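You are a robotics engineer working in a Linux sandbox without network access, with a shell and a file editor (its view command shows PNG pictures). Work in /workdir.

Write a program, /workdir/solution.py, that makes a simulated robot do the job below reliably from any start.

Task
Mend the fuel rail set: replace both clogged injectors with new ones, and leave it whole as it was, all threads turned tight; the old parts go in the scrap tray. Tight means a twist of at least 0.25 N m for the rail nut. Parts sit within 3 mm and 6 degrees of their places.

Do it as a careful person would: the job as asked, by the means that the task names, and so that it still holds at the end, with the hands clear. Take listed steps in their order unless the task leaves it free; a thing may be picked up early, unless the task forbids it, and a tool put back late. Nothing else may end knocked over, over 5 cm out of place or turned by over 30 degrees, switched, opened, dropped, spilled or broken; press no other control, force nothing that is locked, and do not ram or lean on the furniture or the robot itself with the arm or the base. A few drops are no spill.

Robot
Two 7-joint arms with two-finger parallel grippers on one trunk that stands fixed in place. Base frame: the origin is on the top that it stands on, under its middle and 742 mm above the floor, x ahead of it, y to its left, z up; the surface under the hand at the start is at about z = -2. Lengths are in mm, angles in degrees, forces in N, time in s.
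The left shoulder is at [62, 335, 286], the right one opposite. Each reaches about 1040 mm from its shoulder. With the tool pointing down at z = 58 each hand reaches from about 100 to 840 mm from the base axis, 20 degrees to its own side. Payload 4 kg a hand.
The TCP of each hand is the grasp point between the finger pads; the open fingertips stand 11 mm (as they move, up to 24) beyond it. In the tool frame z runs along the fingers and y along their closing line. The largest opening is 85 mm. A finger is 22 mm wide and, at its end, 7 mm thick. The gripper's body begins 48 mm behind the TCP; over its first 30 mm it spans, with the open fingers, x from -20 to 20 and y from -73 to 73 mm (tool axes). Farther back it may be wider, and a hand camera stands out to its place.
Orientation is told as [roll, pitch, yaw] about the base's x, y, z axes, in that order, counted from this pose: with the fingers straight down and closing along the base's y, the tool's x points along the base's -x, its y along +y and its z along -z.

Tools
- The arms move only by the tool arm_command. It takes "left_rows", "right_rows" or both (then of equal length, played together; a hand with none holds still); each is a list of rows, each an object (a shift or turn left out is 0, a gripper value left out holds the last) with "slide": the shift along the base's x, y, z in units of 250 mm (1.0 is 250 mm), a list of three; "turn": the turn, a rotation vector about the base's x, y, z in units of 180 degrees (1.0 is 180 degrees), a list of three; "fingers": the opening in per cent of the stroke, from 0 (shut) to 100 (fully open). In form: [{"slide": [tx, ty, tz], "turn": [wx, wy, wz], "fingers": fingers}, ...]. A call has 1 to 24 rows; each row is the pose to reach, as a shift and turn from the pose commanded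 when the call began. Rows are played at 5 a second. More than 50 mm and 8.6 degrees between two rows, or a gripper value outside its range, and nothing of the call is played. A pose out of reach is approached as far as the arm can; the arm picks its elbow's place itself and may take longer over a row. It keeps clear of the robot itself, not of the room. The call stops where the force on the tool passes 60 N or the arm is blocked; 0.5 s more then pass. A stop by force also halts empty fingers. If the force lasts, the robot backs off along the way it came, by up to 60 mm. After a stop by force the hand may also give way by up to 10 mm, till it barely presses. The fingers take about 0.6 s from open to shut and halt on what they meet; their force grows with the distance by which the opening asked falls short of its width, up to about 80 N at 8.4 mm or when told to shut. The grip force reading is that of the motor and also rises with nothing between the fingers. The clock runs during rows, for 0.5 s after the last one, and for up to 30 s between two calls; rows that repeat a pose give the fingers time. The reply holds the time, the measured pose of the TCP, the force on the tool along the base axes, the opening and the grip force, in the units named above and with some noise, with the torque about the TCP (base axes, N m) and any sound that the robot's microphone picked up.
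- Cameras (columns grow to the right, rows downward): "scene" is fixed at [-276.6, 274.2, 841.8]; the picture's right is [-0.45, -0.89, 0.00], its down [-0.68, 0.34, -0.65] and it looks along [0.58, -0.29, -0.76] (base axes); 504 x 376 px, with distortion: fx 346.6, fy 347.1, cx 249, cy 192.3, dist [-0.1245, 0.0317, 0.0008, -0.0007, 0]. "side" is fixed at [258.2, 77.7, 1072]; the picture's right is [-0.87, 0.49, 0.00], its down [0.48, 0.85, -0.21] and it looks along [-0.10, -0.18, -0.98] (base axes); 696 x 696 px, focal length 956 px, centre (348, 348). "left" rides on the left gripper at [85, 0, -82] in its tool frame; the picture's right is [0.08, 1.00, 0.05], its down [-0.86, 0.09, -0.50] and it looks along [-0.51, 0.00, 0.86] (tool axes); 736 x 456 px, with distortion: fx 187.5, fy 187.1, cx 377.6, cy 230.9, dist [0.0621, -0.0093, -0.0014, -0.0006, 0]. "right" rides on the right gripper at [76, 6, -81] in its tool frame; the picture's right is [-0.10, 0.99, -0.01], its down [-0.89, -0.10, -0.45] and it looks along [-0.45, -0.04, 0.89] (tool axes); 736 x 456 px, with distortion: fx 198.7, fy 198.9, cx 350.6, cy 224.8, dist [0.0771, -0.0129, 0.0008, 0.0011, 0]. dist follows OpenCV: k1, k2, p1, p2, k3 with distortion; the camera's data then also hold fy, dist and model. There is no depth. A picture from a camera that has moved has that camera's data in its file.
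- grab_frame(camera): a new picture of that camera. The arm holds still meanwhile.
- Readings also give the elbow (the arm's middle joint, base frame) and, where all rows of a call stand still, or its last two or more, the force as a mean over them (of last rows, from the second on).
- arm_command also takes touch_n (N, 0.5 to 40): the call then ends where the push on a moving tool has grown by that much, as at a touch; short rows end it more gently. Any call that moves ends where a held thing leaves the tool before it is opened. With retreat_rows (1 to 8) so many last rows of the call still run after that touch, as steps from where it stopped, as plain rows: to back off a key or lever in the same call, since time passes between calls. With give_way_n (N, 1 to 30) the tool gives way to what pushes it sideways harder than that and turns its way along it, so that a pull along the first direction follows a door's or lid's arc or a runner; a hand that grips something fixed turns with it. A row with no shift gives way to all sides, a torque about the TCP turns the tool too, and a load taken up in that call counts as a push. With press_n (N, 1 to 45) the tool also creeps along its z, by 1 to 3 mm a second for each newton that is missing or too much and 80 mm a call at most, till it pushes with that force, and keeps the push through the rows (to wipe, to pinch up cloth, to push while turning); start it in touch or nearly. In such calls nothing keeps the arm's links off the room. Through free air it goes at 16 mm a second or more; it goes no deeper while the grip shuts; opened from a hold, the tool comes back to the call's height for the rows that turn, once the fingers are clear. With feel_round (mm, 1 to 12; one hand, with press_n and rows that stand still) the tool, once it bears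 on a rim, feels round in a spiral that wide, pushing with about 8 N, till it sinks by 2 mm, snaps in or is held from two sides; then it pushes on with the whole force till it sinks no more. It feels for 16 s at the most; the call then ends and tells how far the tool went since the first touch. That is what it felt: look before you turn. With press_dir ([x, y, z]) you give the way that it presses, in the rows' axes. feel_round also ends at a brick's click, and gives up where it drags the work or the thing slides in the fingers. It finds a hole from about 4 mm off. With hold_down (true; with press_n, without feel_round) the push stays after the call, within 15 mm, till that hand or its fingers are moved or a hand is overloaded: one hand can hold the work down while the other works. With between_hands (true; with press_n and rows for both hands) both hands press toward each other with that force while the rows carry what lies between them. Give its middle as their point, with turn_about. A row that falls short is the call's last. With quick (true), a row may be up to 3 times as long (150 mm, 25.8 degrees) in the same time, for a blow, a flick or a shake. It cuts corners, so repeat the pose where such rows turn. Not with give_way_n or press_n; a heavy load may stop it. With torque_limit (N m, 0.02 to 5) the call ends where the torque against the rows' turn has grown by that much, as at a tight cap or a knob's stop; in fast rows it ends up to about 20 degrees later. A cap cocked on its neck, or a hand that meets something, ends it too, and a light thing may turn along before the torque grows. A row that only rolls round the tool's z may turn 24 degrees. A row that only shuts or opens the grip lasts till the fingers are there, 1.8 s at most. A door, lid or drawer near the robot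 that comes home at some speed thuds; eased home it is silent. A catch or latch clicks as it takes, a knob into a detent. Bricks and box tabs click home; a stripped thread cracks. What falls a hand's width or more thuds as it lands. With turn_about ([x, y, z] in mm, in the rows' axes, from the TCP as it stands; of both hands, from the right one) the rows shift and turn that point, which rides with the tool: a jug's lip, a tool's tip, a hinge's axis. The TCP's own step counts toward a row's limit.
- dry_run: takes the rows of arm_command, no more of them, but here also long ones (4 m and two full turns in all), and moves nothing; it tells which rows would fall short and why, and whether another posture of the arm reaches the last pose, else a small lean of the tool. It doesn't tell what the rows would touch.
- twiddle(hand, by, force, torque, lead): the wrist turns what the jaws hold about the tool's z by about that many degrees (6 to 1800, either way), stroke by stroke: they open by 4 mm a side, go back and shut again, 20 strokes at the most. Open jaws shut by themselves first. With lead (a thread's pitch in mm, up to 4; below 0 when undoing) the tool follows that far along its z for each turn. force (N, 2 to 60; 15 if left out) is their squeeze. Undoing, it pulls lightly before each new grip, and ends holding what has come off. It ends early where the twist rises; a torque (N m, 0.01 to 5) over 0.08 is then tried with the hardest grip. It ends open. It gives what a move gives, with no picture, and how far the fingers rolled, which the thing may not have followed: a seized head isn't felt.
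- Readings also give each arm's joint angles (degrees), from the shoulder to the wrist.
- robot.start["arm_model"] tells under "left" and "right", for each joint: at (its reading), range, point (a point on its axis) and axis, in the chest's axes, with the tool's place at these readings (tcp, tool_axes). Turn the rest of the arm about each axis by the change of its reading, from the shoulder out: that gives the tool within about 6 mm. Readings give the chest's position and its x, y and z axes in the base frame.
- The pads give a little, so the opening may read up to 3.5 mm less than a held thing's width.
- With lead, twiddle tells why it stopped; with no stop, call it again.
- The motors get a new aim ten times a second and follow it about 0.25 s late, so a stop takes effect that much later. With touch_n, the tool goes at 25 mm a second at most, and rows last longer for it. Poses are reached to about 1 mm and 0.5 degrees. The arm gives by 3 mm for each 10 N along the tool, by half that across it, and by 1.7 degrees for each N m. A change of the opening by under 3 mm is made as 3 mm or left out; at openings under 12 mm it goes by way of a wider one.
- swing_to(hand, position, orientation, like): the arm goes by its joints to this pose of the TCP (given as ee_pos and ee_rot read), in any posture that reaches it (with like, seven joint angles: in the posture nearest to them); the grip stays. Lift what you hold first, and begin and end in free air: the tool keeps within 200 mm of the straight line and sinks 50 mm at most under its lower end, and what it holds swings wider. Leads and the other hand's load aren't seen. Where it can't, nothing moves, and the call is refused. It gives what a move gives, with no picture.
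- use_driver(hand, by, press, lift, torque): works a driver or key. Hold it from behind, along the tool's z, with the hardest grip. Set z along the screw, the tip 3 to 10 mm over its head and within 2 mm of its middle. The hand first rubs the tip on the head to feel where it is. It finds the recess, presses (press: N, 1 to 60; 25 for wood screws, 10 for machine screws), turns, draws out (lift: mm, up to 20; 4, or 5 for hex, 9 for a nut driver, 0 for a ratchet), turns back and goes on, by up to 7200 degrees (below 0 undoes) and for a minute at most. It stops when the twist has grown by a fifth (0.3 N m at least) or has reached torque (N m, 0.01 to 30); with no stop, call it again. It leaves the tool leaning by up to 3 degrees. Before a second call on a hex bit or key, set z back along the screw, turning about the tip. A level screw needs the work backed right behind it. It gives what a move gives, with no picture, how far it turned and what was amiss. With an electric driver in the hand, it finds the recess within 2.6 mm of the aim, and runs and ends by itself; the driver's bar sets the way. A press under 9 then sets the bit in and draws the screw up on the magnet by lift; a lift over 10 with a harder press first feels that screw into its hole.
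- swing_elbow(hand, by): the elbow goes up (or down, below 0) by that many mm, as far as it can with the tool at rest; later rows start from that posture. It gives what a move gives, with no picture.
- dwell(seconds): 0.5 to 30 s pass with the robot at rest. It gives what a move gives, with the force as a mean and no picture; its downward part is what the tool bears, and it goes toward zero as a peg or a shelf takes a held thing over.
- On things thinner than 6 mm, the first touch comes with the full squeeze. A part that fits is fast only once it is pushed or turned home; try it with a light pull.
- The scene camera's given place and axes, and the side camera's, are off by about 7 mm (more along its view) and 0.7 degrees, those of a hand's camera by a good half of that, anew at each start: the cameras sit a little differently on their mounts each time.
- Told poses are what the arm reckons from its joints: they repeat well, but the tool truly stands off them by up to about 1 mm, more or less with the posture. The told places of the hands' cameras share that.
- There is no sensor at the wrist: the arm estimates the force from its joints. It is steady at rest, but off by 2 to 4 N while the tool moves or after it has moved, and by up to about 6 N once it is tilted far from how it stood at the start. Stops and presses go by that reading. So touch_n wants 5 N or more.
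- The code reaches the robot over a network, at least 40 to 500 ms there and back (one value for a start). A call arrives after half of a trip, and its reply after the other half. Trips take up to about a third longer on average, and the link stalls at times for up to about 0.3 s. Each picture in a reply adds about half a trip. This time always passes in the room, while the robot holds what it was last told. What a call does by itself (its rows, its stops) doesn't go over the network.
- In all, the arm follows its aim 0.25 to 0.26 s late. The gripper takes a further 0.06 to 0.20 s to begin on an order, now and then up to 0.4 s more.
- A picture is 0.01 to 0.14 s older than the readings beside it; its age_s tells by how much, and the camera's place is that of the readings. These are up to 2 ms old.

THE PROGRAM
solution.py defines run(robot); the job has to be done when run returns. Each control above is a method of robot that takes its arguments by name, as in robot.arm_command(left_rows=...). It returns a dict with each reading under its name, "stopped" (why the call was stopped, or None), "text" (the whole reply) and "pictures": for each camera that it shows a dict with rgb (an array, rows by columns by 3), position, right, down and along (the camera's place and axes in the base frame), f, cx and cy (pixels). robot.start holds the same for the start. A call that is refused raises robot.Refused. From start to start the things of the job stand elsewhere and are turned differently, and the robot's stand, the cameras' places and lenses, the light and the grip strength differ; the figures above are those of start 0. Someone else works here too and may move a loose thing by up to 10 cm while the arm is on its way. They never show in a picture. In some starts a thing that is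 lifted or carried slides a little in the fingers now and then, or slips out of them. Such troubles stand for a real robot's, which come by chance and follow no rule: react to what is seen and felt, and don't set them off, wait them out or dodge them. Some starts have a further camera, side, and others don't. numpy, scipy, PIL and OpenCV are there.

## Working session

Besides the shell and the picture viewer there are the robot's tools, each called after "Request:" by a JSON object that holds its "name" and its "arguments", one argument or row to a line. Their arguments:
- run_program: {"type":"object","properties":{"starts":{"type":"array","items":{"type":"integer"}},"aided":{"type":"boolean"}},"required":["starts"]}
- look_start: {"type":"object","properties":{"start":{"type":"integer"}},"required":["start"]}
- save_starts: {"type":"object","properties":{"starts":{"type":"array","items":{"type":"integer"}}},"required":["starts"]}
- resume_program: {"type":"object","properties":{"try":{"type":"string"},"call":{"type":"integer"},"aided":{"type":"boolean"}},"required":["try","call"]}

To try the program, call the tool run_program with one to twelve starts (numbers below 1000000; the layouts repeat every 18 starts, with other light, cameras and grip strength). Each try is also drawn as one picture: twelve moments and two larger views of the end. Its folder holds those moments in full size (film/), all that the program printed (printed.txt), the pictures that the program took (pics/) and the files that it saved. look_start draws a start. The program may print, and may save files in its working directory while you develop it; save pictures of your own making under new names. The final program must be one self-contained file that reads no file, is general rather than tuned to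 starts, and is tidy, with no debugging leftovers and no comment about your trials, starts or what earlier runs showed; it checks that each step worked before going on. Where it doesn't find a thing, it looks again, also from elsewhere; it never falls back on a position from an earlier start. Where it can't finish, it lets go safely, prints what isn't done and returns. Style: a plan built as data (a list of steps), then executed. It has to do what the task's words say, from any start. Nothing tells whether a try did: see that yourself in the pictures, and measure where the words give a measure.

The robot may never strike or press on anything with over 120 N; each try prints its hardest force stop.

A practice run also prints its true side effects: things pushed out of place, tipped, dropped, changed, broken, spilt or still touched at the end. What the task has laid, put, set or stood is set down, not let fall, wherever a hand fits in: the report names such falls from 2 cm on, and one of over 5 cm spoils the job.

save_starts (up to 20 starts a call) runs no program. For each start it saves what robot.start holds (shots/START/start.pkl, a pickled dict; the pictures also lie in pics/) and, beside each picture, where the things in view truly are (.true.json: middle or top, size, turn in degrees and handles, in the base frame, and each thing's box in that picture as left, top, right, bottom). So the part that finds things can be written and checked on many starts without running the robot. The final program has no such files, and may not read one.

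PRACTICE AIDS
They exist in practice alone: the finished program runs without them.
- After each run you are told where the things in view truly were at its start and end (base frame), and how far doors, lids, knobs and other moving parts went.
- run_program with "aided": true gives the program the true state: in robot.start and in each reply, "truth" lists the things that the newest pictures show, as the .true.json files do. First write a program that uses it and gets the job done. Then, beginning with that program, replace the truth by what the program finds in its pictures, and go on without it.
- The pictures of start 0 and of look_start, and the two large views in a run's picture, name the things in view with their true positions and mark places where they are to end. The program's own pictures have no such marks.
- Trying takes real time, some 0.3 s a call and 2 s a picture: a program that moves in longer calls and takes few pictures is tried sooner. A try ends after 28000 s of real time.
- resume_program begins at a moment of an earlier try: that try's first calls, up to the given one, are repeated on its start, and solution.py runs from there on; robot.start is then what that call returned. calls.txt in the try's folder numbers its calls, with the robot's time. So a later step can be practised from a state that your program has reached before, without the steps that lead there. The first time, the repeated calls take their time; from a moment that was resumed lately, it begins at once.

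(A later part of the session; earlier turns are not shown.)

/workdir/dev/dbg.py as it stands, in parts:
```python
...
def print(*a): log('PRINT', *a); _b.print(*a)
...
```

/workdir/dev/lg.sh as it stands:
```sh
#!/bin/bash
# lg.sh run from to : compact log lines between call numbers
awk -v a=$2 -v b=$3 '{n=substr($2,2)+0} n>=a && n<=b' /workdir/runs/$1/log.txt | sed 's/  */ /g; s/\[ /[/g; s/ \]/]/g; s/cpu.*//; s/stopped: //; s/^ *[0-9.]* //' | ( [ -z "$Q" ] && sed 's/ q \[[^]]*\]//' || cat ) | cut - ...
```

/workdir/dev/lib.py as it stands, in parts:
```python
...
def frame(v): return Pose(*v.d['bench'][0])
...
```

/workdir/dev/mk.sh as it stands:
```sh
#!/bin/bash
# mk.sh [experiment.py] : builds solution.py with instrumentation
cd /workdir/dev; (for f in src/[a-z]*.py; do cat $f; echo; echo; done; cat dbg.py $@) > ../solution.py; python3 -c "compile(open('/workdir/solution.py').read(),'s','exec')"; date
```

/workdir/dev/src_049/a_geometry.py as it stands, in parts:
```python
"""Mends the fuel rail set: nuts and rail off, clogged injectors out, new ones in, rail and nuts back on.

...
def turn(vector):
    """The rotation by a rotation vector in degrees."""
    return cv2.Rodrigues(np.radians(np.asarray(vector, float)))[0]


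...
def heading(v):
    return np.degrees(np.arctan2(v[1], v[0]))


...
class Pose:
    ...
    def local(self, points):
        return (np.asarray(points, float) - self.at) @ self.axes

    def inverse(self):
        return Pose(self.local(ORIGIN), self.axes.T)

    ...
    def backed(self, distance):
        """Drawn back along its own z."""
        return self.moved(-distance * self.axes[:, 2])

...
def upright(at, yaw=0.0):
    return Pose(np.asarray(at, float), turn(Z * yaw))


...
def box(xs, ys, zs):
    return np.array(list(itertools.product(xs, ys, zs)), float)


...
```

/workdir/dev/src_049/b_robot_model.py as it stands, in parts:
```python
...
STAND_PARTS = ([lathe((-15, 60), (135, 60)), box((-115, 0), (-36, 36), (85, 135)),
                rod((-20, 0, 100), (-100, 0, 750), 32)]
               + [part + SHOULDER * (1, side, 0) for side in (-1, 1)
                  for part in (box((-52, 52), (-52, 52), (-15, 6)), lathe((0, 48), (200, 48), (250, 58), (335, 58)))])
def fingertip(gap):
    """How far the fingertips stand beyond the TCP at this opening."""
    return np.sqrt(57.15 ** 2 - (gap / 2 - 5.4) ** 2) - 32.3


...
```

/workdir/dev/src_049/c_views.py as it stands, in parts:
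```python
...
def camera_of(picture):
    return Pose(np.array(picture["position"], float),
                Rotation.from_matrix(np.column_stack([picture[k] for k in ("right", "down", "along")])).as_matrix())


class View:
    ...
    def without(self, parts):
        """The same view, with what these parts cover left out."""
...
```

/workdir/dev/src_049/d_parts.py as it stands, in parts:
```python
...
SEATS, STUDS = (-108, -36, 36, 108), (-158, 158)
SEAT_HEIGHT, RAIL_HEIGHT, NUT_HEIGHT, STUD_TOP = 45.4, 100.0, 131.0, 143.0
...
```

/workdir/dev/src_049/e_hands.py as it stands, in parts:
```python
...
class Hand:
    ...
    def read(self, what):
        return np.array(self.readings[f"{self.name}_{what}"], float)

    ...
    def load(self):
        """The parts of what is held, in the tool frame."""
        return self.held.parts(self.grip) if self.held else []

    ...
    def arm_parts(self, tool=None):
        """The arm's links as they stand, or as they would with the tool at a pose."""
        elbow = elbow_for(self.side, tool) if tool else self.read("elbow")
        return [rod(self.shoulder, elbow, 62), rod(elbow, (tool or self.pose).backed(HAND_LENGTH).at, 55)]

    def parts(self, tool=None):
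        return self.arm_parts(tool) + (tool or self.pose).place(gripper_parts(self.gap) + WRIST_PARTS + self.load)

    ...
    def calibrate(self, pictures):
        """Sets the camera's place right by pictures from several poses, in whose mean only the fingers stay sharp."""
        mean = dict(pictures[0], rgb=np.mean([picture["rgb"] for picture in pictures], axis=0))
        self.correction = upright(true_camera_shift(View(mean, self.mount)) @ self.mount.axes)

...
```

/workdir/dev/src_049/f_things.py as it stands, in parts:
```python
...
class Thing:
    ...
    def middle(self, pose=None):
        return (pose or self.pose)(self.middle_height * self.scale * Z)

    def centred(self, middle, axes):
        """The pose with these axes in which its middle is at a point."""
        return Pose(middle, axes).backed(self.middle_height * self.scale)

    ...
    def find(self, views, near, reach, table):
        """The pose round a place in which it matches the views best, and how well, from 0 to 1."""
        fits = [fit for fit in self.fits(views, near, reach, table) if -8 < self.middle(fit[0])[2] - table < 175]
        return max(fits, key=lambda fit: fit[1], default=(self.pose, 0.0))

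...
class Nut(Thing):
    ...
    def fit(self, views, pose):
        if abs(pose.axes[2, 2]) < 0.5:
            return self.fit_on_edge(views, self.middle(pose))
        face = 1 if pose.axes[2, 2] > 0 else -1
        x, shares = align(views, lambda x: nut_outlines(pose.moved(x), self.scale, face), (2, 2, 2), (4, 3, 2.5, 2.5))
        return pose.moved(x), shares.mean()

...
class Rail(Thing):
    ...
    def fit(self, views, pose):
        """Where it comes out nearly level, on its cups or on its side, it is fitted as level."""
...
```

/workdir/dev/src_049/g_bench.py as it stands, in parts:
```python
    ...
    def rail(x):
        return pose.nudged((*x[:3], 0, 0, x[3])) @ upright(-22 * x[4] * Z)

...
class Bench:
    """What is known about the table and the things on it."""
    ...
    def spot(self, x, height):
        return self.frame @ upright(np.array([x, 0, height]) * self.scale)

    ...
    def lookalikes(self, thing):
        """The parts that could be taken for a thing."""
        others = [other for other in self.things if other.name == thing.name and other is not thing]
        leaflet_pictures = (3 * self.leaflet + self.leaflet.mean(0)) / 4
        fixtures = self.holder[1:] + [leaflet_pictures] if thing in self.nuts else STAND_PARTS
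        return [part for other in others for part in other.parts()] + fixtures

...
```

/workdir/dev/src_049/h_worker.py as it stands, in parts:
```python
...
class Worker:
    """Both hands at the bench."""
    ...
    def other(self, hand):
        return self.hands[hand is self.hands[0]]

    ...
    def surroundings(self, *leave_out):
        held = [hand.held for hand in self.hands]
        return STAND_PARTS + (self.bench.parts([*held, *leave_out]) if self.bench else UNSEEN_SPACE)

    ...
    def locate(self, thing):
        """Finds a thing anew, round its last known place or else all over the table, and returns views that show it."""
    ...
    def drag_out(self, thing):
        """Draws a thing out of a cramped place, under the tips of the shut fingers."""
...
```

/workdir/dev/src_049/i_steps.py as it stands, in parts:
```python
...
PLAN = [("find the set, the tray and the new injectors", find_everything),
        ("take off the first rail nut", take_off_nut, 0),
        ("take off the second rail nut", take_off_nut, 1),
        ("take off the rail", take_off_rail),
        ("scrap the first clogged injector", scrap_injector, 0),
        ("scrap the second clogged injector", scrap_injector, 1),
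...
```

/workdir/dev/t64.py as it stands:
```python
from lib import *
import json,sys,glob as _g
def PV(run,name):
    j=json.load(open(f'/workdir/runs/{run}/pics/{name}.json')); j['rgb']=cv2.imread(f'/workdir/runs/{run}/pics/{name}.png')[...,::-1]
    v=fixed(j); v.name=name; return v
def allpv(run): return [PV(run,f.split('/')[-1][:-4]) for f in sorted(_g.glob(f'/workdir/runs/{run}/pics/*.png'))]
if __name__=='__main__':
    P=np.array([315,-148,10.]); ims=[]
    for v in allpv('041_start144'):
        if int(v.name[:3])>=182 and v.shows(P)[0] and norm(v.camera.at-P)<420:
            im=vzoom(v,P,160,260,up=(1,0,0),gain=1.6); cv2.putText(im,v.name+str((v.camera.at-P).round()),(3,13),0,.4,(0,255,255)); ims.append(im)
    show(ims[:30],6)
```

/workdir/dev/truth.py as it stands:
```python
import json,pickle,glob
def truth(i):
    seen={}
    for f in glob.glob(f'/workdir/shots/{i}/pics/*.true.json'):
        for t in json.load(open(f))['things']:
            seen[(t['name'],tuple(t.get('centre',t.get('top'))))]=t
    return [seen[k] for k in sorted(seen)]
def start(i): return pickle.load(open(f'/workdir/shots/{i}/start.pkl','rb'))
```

```bash
cd /workdir/dev; cat t65.py; python3 - <<'E'
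import glob,json,numpy as np
for f in sorted(glob.glob('/workdir/runs/049_start162/pics/*.json')):
    d=json.load(open(f)); n=int(f.split('/')[-1][:3])
    if n<45 or 340<n<430: print(f.split('/')[-1],np.round(d['position']),np.round(d['along'],2))
E
sed -n '325,366p' ../runs/049_start162/calls.txt | awk '{printf "%s:%s:%s ", $1,$2,substr($4,1,4)}'; ls ../shots | tr '\n' ' '
```

```text
from t64 import *
import os
RUN='041_start144'
def setup():
    class Rb:
        class Refused(Exception): pass
        def dry_run(s,**k): return dict(text='every row is in reach')
    rb=Rb(); rb.start=pickle.load(open('/workdir/shots/144/start.pkl','rb')); w=Worker(rb)
    def pic(name):
        j=json.load(open(f'/workdir/runs/{RUN}/pics/{name}.json')); j['rgb']=cv2.imread(f'/workdir/runs/{RUN}/pics/{name}.png')[...,::-1]; return j
    views=[]
    for h,ns in zip(w.hands,((0,10,15,20),(0,28,33,38))):
        ps=[pic('%03d_%s'%(n,h.name)) for n in ns]; h.calibrate(ps)
        views+=[h.look(p).without(h.arm_parts(camera_of(p)@h.mount.inverse())+w.other(h).parts(None if h.side>0 or p is ps[0] else w.other(h).rest)+STAND_PARTS) for p in ps]
    if not os.path.exists('/tmp/b144.pkl'): pickle.dump(Bench(views),open('/tmp/b144.pkl','wb'))
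    w.bench=b=pickle.load(open('/tmp/b144.pkl','rb')); b.nuts[0].pose=upright((420,451,b.table)); b.nuts[0].mounted=False
    nut=b.nuts[1]; nut.lost=True; nut.mounted=False
    def look(name):
        h=w.hands[name.endswith('right')]; p=pic(name); tool=camera_of(p)@h.mount.inverse()
        v=h.look(p).without(h.arm_parts(tool)+w.other(h).parts(w.other(h).rest)+b.lookalikes(nut)); v.empty=v.without(w.surroundings(nut)).clear; v.tool=tool; v.name=name; return v
    return w,b,nut,look
if __name__=='__main__':
    w,b,nut,look=setup(); P=np.array([315,-148,10.])
    print(b.table,b.scale,b.frame.local(P)/b.scale)
    for yaw in (-82,-60,-100,98):
        nut.pose=nut.centred(P,axes_from(turn(Z*yaw)@X,Z)); best=[]
        for h in w.hands:
            S=Solid(w.surroundings(nut))
            for g in nut.grasps(b.table):
                for play in (12,6):
                    r=min(h.gauge(S,g.width+play)(g.tool.backed(d)) for d in (0,20,40)); best.append((round(r,1),h.name,play,round(g.cost,1),g.tool.axes[:,2].round(2).tolist(),round(strain(h.side,g.tool),1)))
        print(yaw,sorted(best,reverse=True)[:3])
    names=[f.split('/')[-1][:-4] for f in sorted(__import__('glob').glob(f'/workdir/runs/{RUN}/pics/*.png')) if 194<=int(f.split('/')[-1][:3])<=322]
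    for a,c in zip(names[::2],names[1::2]):
        vs=[look(a),look(c)]
        class T: pass
        sg=[]
        for v in vs: t=T(); t.camera=v.tool; sg.append((t,v.tool.backed(-100).at))
        place=crossing(sg)
        print(a,c,place.round(),[round(norm(v.tool.at-place)) for v in vs],[(int(v.shows(P)[0]),float(sample(v.empty,v.project(P[None]))[0].round(1))) for v in vs],knurling(vs,P+box((-4,0,4),(-4,0,4),(0,))).max().round(1),end=' ')
        p,m=nut.fit_on_edge(vs,P); print('edge',(nut.middle(p)-P).round(),round(heading(p.axes[:,2])),round(float(m),2))
000_left.json [368.  81. 459.] [ 0.35  0.05 -0.93]
000_right.json [ 297. -262.  408.] [ 0.41  0.07 -0.91]
000_scene.json [-154.  291.  907.] [ 0.38 -0.36 -0.85]
000_side.json [ 216. -189. 1078.] [ 0.    0.18 -0.98]
018_left.json [306. 211. 463.] [-0.04 -0.36 -0.93]
024_left.json [176. 114. 464.] [ 0.33  0.13 -0.94]
029_left.json [286. 565. 463.] [ 0.05 -0.35 -0.93]
037_right.json [ 302. -209.  459.] [-0.17  0.38 -0.91]
043_right.json [ 182. -110.  460.] [ 0.41 -0.04 -0.91]
345_left.json [242. -59. 199.] [ 0.31  0.17 -0.93]
360_left.json [-124.  166.  167.] [ 0.65  0.22 -0.73]
381_left.json [-41. 128. 260.] [ 0.19  0.29 -0.94]
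391_right.json [130. 178. 146.] [-0.41  0.05 -0.91]
404_right.json [226. -90. 300.] [-0.38  0.15 -0.91]
408_right.json [ 74. -51. 300.] [ 0.41  0.07 -0.91]
414_left.json [252. 107. 271.] [-0.28 -0.22 -0.93]
418_left.json [171. -17. 271.] [-0.05  0.35 -0.94]
424_left.json [ 89.  50. 151.] [ 0.36  0.24 -0.9 ]
325:804.1:arm_ 326:807.2:arm_ 327:808.9:swin 328:816.1:swin 329:817.0:dry_ 330:822.6:arm_ 331:824.7:arm_ 332:828.8:swin 333:829.1:grab 334:832.5:dry_ 335:838.9:arm_ 336:840.6:arm_ 337:844.8:swin 338:845.3:dry_ 339:847.9:arm_ 340:848.5:dry_ 341:854.9:arm_ 342:858.7:arm_ 343:859.0:grab 344:861.6:arm_ 345:864.7:arm_ 346:866.2:arm_ 347:870.2:arm_ 348:871.9:dry_ 349:876.8:arm_ 350:878.1:arm_ 351:880.1:arm_ 352:882.0:arm_ 353:882.4:dry_ 354:886.6:arm_ 355:887.0:grab 356:887.8:dry_ 357:893.4:arm_ 358:896.5:arm_ 359:896.9:grab 360:898.7:dry_ 361:904.4:arm_ 362:908.3:arm_ 363:908.8:dry_ 364:913.6:arm_ 365:913.9:grab 366:914.6:dry_ 0 1 10 1010 11 12 13 14 144 15 16 17 18 2 3 31 4 5 500005 6 7 8 9 
```

Request:
{"name": "save_starts", "arguments": {
  "starts": [162,163]
}}

```text
shots/162: start.pkl, pics/000_scene.true.json, pics/000_right.true.json, pics/000_left.true.json, pics/000_side.true.json
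shots/163: start.pkl, pics/000_scene.true.json, pics/000_right.true.json, pics/000_left.true.json, pics/000_side.true.json
```

```bash
cd /workdir/dev; cat > res.py <<'E'
"""rebuilds a worker offline from the pictures of a final-build run; writes resume experiments"""
from t64 import *
import os,base64,zlib,glob as _g
def setup(RUN):
    class Rb:
        class Refused(Exception): pass
        def dry_run(s,**k): return dict(text='every row is in reach')
    rb=Rb(); rb.start=pickle.load(open('/workdir/shots/%s/start.pkl'%RUN.split('start')[1],'rb')); w=Worker(rb)
    def pic(name):
        j=json.load(open(f'/workdir/runs/{RUN}/pics/{name}.json')); j['rgb']=cv2.imread(f'/workdir/runs/{RUN}/pics/{name}.png')[...,::-1]; return j
    views=[]
    for h in w.hands:
        ps=[pic(f.split('/')[-1][:-4]) for f in sorted(_g.glob(f'/workdir/runs/{RUN}/pics/*_{h.name}.png'))[:4]]; h.calibrate(ps)
        views+=[h.look(p).without(h.arm_parts(camera_of(p)@h.mount.inverse())+w.other(h).parts(None if h.side>0 or p is ps[0] else w.other(h).rest)+STAND_PARTS) for p in ps]
    w.bench=b=Bench(views); w.views=views
    def look(name,thing):
        h=w.hands[name.endswith('right')]; p=pic(name); tool=camera_of(p)@h.mount.inverse()
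        v=h.look(p).without(h.arm_parts(tool)+w.other(h).parts(w.other(h).rest)+b.lookalikes(thing)); v.empty=v.without(w.surroundings(thing)).clear; v.tool=tool; v.name=name; return v
    return w,b,look
def experiment(w,name,body,plan):
    blob=base64.b64encode(zlib.compress(pickle.dumps((w.bench,[h.correction for h in w.hands],[h.mount for h in w.hands]))))
    open(name,'w').write('''
import io,base64,zlib
class _U(_p.Unpickler):
    def find_class(s,m,n): return globals()[n] if m=='lib' else super().find_class(m,n)
def restore(w):
    w.bench,C,M=_U(io.BytesIO(zlib.decompress(base64.b64decode(%r)))).load(); b=w.bench
    for h,c,m in zip(w.hands,C,M): h.correction,h.mount=c,m
%s
_run2=run
def run(robot):
    for c in ('left','right'): robot.start.setdefault('pictures',{})[c]=robot.grab_frame(camera=c)['pictures'][c]
    _run2(robot)
%s
'''%(blob,body,plan))
E
cat > t90.py <<'E'
from res import *
from truth import truth
w,b,look=setup('049_start162'); print(b.frame.at,heading(b.frame.axes[:,0]),b.scale,[s.middle() for s in b.spares],b.clogged_seats)
T=truth(0); r=[t for t in T if t['name']=='fuel rail'][0]; sc=r['size'][0]/339; print(r['centre'],r['yaw'],sc,r['centre'][2]-123*sc)
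b.nuts[0].pose=upright((420,474,b.table)); b.nuts[1].pose=upright((469,-275,b.table)); b.rail.pose=upright((470,-400,b.table),-140)
for k,p in zip(b.clogged_seats,((336,-352),(284,-321))): b.seated[k].home=b.seated[k].pose; b.seated[k].pose=b.seated[k].centred(np.array([*p,11.]),turn(Y*90))
b.spares.sort(key=lambda s:-s.middle()[0]); b.spares[0].pose=b.seated[2].home; b.spares[0].mounted=True; inj=b.spares[1]; inj.lost=True; inj.pose=upright((150,20,150))
experiment(w,'e27.py','',"PLAN[:]=[('restore',restore),PLAN[7],PLAN[-1]]\nATTEMPTS=4")
for names in (('414_left','418_left','424_left'),('438_left','441_left','447_left'),('458_left','461_left','466_left'),('501_left','506_left','511_left'),('522_left','526_left','531_left'),('542_left','545_left','549_left')):
    vs=[look(n,inj) for n in names]; p,m=inj.find(vs[:2],np.array([178,70,10.]),125,b.table); p2,m2=inj.fit(vs,p); t=vs[2].tool.backed(-40)
    print(names[2],round(m,2),round(m2,2),'mid',b.frame.local(p2(32*Z*b.scale)),'axis',p2.axes[:,2]@b.frame.axes,'conn',-p2.axes[:,1]@b.frame.axes,'tool z',t.axes[:,2]@b.frame.axes,'y',t.axes[:,1]@b.frame.axes,'tips',b.frame.local(t(box((0,),(-31,31),(fingertip(62),)))).ravel())
E
python3 t90.py
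```

```text
[237.02 -23.53   0.62] -80.45262410996125 0.946631463096474 [array([283.47, 139.25,  15.55]), array([ 30.64, 204.7 ,  14.02])] [np.int64(2), np.int64(3)]
[235.0, -24.0, 115.0] -80.0 0.9528023598820059 -2.1946902654867273
424_left 0.78 0.81 mid [-94.09 -47.55  13.48] axis [-0.91  0.23  0.34] conn [-0.33  0.09 -0.94] tool z [-0.22  0.04 -0.98] y [-0.96  0.19  0.22] tips [ -77.1   -51.19    3.81 -136.4   -39.24   17.4 ]
447_left 0.69 0.68 mid [-113.51  -39.62   15.01] axis [-0.96 -0.01  0.28] conn [-0.19  0.75 -0.64] tool z [-0.24  0.21 -0.95] y [ 0.97  0.02 -0.24] tips [-144.48  -39.88   21.03  -84.35  -38.61    5.94]
466_left 0.66 0.65 mid [-114.27  -39.31   14.03] axis [-0.95 -0.04  0.31] conn [0.19 0.71 0.68] tool z [-0.24  0.42 -0.88] y [ 0.97  0.06 -0.24] tips [-144.29  -40.32   22.35  -84.17  -36.41    7.7 ]
511_left 0.66 0.62 mid [-114.91  -39.74   12.55] axis [-0.93 -0.02  0.36] conn [0.21 0.79 0.58] tool z [-0.34  0.22 -0.91] y [ 0.94 -0.   -0.35] tips [-142.09  -41.41   27.93  -84.02  -41.51    6.2 ]
531_left 0.76 0.72 mid [-114.86  -39.13   12.83] axis [-0.94 -0.05  0.33] conn [0.13 0.85 0.51] tool z [-0.25  0.41 -0.87] y [ 0.97  0.09 -0.24] tips [-144.43  -41.46   23.03  -84.5   -36.14    8.07]
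549_left 0.65 0.58 mid [-124.87  -38.56   17.68] axis [ 0.98 -0.06 -0.2 ] conn [-0.21 -0.32 -0.92] tool z [-0.18  0.22 -0.96] y [ 0.98  0.01 -0.18] tips [-157.7   -38.01   16.81  -96.69  -37.53    5.77]
```

```bash
cd /workdir/dev; cat > t91.py <<'E'
exec(open('t90.py').read().split("experiment(")[0])
b.frame=upright((235.3,-24.3,-2.2),-80.25); b.scale=0.953
for t in b.things: t.scale=b.scale
for k in (0,1): b.seated[k].pose=b.spot(SEATS[k],SEAT_HEIGHT)
for k in range(4): b.seated[k].home=b.spot(SEATS[k],SEAT_HEIGHT)
b.spares[0].pose=b.seated[2].home
inj.lost=False; inj.pose=inj.centred(np.array([178,80,10.]),turn(Y*90))
experiment(w,'e27.py','''
def drag(w):
    t=w.bench.spares[1]; w.locate(t); w.drag_out(t); w.locate(t)
''',"PLAN[:]=[('restore',restore),('drag',drag),PLAN[7]]\nATTEMPTS=2")
E
python3 t91.py && ./mk.sh e27.py
```

```text
[237.02 -23.53   0.62] -80.45262410996125 0.946631463096474 [array([283.47, 139.25,  15.55]), array([ 30.64, 204.7 ,  14.02])] [np.int64(2), np.int64(3)]
[235.0, -24.0, 115.0] -80.0 0.9528023598820059 -2.1946902654867273
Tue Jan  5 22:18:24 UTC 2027
```

Request:
{"name": "resume_program", "arguments": {
  "try": "049_start162",
  "call": 421,
  "aided": true
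}}

```text
start 162: the program ran to its end; ended at 1246 s after 104 calls; force stops 0; side effects: inj is still touched; picture: runs/051_start162/film.png
truly, at the start (base frame, mm): fuel rail middle [235.0, -24.0, 115.0], turned -80.0 degrees; port injector middle [214.0, 76.0, 72.0], turned -80.0 degrees; port injector middle [225.0, 9.0, 72.0], turned -80.0 degrees; port injector middle [277.0, 146.0, 8.0], turned 52.0 degrees; port injector middle [32.0, 200.0, 7.0], turned -106.0 degrees; rail nut middle [210.0, 124.0, 133.0], turned -71.0 degrees; rail nut middle [261.0, -173.0, 132.0], turned -149.0 degrees; clogged injector middle [236.0, -59.0, 72.0], turned -80.0 degrees; clogged injector middle [248.0, -127.0, 72.0], turned -80.0 degrees; scrap tray inside top [292.0, -315.0, 2.0], turned 113.0 degrees; leaflet middle [484.0, 116.0, 128.0], turned -84.0 degrees; scrap tray middle [292.0, -315.0, 16.0], turned -67.0 degrees
truly, at the end (base frame, mm): fuel rail middle [470.0, -400.0, 20.0], turned -140.0 degrees; port injector middle [214.0, 76.0, 72.0], turned -80.0 degrees; port injector middle [225.0, 9.0, 72.0], turned -80.0 degrees; port injector middle [236.0, -59.0, 72.0], turned -80.0 degrees; port injector middle [179.0, 85.0, 9.0], turned -172.0 degrees; rail nut middle [420.0, 474.0, 5.0], turned 50.0 degrees; rail nut middle [469.0, -275.0, 5.0], turned 85.0 degrees; clogged injector middle [336.0, -352.0, 11.0], turned 122.0 degrees; clogged injector middle [284.0, -321.0, 11.0], turned 54.0 degrees; scrap tray inside top [292.0, -315.0, 2.0], turned 113.0 degrees; leaflet middle [484.0, 116.0, 128.0], turned -84.0 degrees; scrap tray middle [292.0, -315.0, 16.0], turned -67.0 degrees
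Trouble in the step 'fit the second new injector': the fingers did not shut on the injector.
Trouble in the step 'fit the second new injector': the fingers did not shut on the injector.
Trouble in the step 'fit the second new injector': the fingers did not shut on the injector.
Trouble in the step 'fit the second new injector': the fingers did not shut on the injector.
Not done: fit the second new injector.
```

```bash
cd /workdir/dev; W=210 ./lg.sh 051_start162 0 104 | grep -v "travel\|ease_post\| view "
```

```text
#0 STEP restore
#0 STEP drag
#7 SEE injector find match 0.63 [180. 82.1 11.9] yaw -167.4 tilt 80.7 | err [1. -2.9 2.9] yaw -170.0 tilt 72 
#11 L unwind<send_to_rest<go [369.9 540.2 379.7] [0.1 -0.2 -119.9] g 85.2 F [0 -1 3] T -0.07
#16 R shift<feel<drag_out [178.5 88. 62.2] [-0.1 0.1 -179.9] g 0.0 F [0 0 1] T 0.13 stopped in row 10 (right hand): the force on the tool changed by as much as was asked; the commanded pose now 
#17 R shift<feel<drag_out [178.6 87.9 62.1] [0. 0.1 -179.9] g 0.0 F [1 0 0] T 0.0 stopped in row 4 (right hand): the force on the tool changed by as much as was asked; the commanded pose now l
#18 R shift<drag_out<drag [178.6 87.9 62.1] [-0.1 0.2 -179.9] g 0.0 F [0 -3 9] T -0.03
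#19 R shift<drag_out<drag [156.2 49.2 57.9] [-0.1 0.1 -179.9] g 0.0 F [1 2 -1] T -0.16
#20 R follow<move<drag_out [156.2 48.7 83.] [-0.1 0.1 -179.9] g 0.0 F [1 2 0] T 0.04
#31 SEE injector find match 0.66 [182.5 82.2 16.3] yaw 29.1 tilt 72.3 | err [3.5 -2.8 7.3] yaw -170.0 tilt 72 
#31 STEP fit the second new injector
#37 SEE injector find match 0.75 [184.1 83.4 17.5] yaw 33.3 tilt 75.0 | err [5.1 -1.6 8.5] yaw -170.0 tilt 72 
#41 SEE injector fit match 0.72 [182.8 83.2 15.8] yaw 28.8 tilt 70.6 | err [3.8 -1.8 6.8] yaw -170.0 tilt 72 
#41 SEE injector fit match 0.75 [181.9 84. 13.7] yaw 30.2 tilt 69.7 | err [2.9 -1. 4.7] yaw -170.0 tilt 72 
#42 L follow<move<settle [162.2 65.3 51.] [-21.4 24.7 -176.8] g 72.4 F [3 0 1] T 0.09
#43 L follow<move<settle [163.2 66.4 52.] [-21.5 24.3 -176.8] g 72.4 F [3 0 1] T -0.02
#44 L shift<feel<close_on [171.1 74. 34.6] [-21.5 24.3 -176.8] g 72.4 F [0 -1 2] T -0.07
#45 L set_gap<close_on<pick_up [168.3 58.2 40.2] [-19.4 24.3 -176.8] g 0.0 F [0 -20 14] T -0.21
#45 PRINT Trouble in the step 'fit the second new injector': the fingers did not shut on the injector.
#46 L set_gap<draw_back<carry_out [168.1 58.9 40.2] [-19.5 24.3 -176.8] g 6.0 F [1 0 1] T -0.2
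#46 STEP fit the second new injector
#55 SEE injector find match 0.63 [183.4 81.4 20.5] yaw 19.7 tilt 82.0 | err [4.4 -3.6 11.5] yaw -170.0 tilt 72 
#60 SEE injector fit match 0.59 [181.1 81.4 19.7] yaw 16.5 tilt 73.2 | err [2.1 -3.6 10.7] yaw -170.0 tilt 72 
#60 SEE injector fit match 0.45 [179. 82.4 15.8] yaw 15.6 tilt 69.8 | err [-0. -2.6 6.8] yaw -170.0 tilt 72 
#61 L follow<move<settle [173.1 69.9 50.8] [-17.4 12.5 -170.8] g 73.2 F [-1 -1 0] T -0.17
#62 L follow<move<settle [174.3 70.5 51.1] [-17. 12.1 -170.8] g 73.2 F [0 -1 0] T -0.14
#63 L shift<feel<close_on [174.5 74.7 33.5] [-16.5 12. -171.5] g 73.6 F [-8 -5 5] T -0.5
#64 L set_gap<close_on<pick_up [173.3 70.7 48.3] [-18.5 12.2 -171.4] g 27.2 F [-1 1 21] T 0.05 stopped in row 1 (left hand): the held thing left the tool; the commanded pose is now the measured one
#64 PRINT Trouble in the step 'fit the second new injector': the fingers did not shut on the injector.
#65 L set_gap<draw_back<carry_out [173.2 70.6 48.3] [-18.5 12.4 -171.6] g 33.5 F [0 1 2] T -0.09
#66 L shift<draw_back<carry_out [169.4 60.6 68.6] [-17. 12.2 -171.2] g 33.5 F [1 1 1] T -0.13
#66 STEP fit the second new injector
#75 SEE injector find match 0.75 [180.6 70.9 11.1] yaw -168.1 tilt 75.9 | err [1.6 -1.1 2.1] yaw -172.0 tilt 72 
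#80 SEE injector fit match 0.74 [180.2 71.1 9.7] yaw -169.8 tilt 73.1 | err [1.2 -0.9 0.7] yaw -172.0 tilt 72 
#80 SEE injector fit match 0.80 [179.7 71.1 8.9] yaw -168.5 tilt 73.4 | err [0.7 -0.9 -0.1] yaw -172.0 tilt 72 
#81 L follow<move<settle [164.4 54.7 49.5] [-18.9 24.9 -176.1] g 72.8 F [0 1 3] T -0.25
#82 L follow<move<settle [164.4 54.8 50.3] [-18.8 24.9 -176.1] g 72.8 F [0 1 3] T -0.31
#83 L shift<feel<close_on [171.8 62.3 32.9] [-18.9 24.9 -176.1] g 72.8 F [0 1 2] T -0.32
#84 L set_gap<close_on<pick_up [169. 60.9 39.] [-19.4 25.1 -176.4] g 0.0 F [-2 -2 11] T -0.45 stopped in row 1 (left hand): the held thing left the tool; the commanded pose is now the measured one
#84 PRINT Trouble in the step 'fit the second new injector': the fingers did not shut on the injector.
#85 L set_gap<draw_back<carry_out [169.3 61.4 39.3] [-19.1 25. -176.3] g 6.0 F [1 1 5] T -0.23
#85 STEP fit the second new injector
#93 SEE injector find match 0.68 [182.9 82.3 19.9] yaw 23.3 tilt 76.7 | err [3.9 -2.7 10.9] yaw -170.0 tilt 72 
#98 SEE injector fit match 0.69 [182.4 82.4 17.6] yaw 23.0 tilt 73.3 | err [3.4 -2.6 8.6] yaw -170.0 tilt 72 
#98 SEE injector fit match 0.73 [182.2 83.3 15.5] yaw 25.8 tilt 72.0 | err [3.2 -1.7 6.5] yaw -170.0 tilt 72 
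#99 L follow<move<settle [163.5 68.4 50.1] [-18.7 25. -175.7] g 73.2 F [0 1 2] T -0.15
#100 L shift<feel<close_on [171. 74.7 32.8] [-18.7 24.9 -175.7] g 73.2 F [0 2 1] T -0.28
#101 L set_gap<close_on<pick_up [167.2 65.4 39.8] [-18.3 25.1 -175.7] g 0.0 F [-1 2 4] T -0.24 stopped in row 1 (left hand): the held thing left the tool; the commanded pose is now the measured one
#101 PRINT Trouble in the step 'fit the second new injector': the fingers did not shut on the injector.
#102 L set_gap<draw_back<carry_out [166.8 65.1 39.8] [-18.2 25. -175.7] g 6.0 F [0 1 1] T -0.17
#102 PRINT Not done: fit the second new injector.
```

```bash
cd /workdir; ls; md5sum solution*.bak solution.py; cd dev; wc -l src/*; diff -r src src_049 && echo same
```

```text
dev
pics
runs
shots
solution.py
solution_038.py.bak
solution_041.py.bak
solution_048.py.bak
solution_049.py.bak
start0
v
b1af541f66065c40008a0d0d5d63d343  solution_038.py.bak
8b2de6f7d6635d9e97c8f65658e32f00  solution_041.py.bak
0f14601953a2635bc9883f85265f32b9  solution_048.py.bak
7e350e8e56dd87f8524d66cdfe2a6a92  solution_049.py.bak
46ee1cb768e7a3ad0b1183345cc749b9  solution.py
   171 src/a_geometry.py
    72 src/b_robot_model.py
   275 src/c_views.py
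    55 src/d_parts.py
   387 src/e_hands.py
   377 src/f_things.py
   245 src/g_bench.py
   386 src/h_worker.py
   356 src/i_steps.py
  2324 total
same
```

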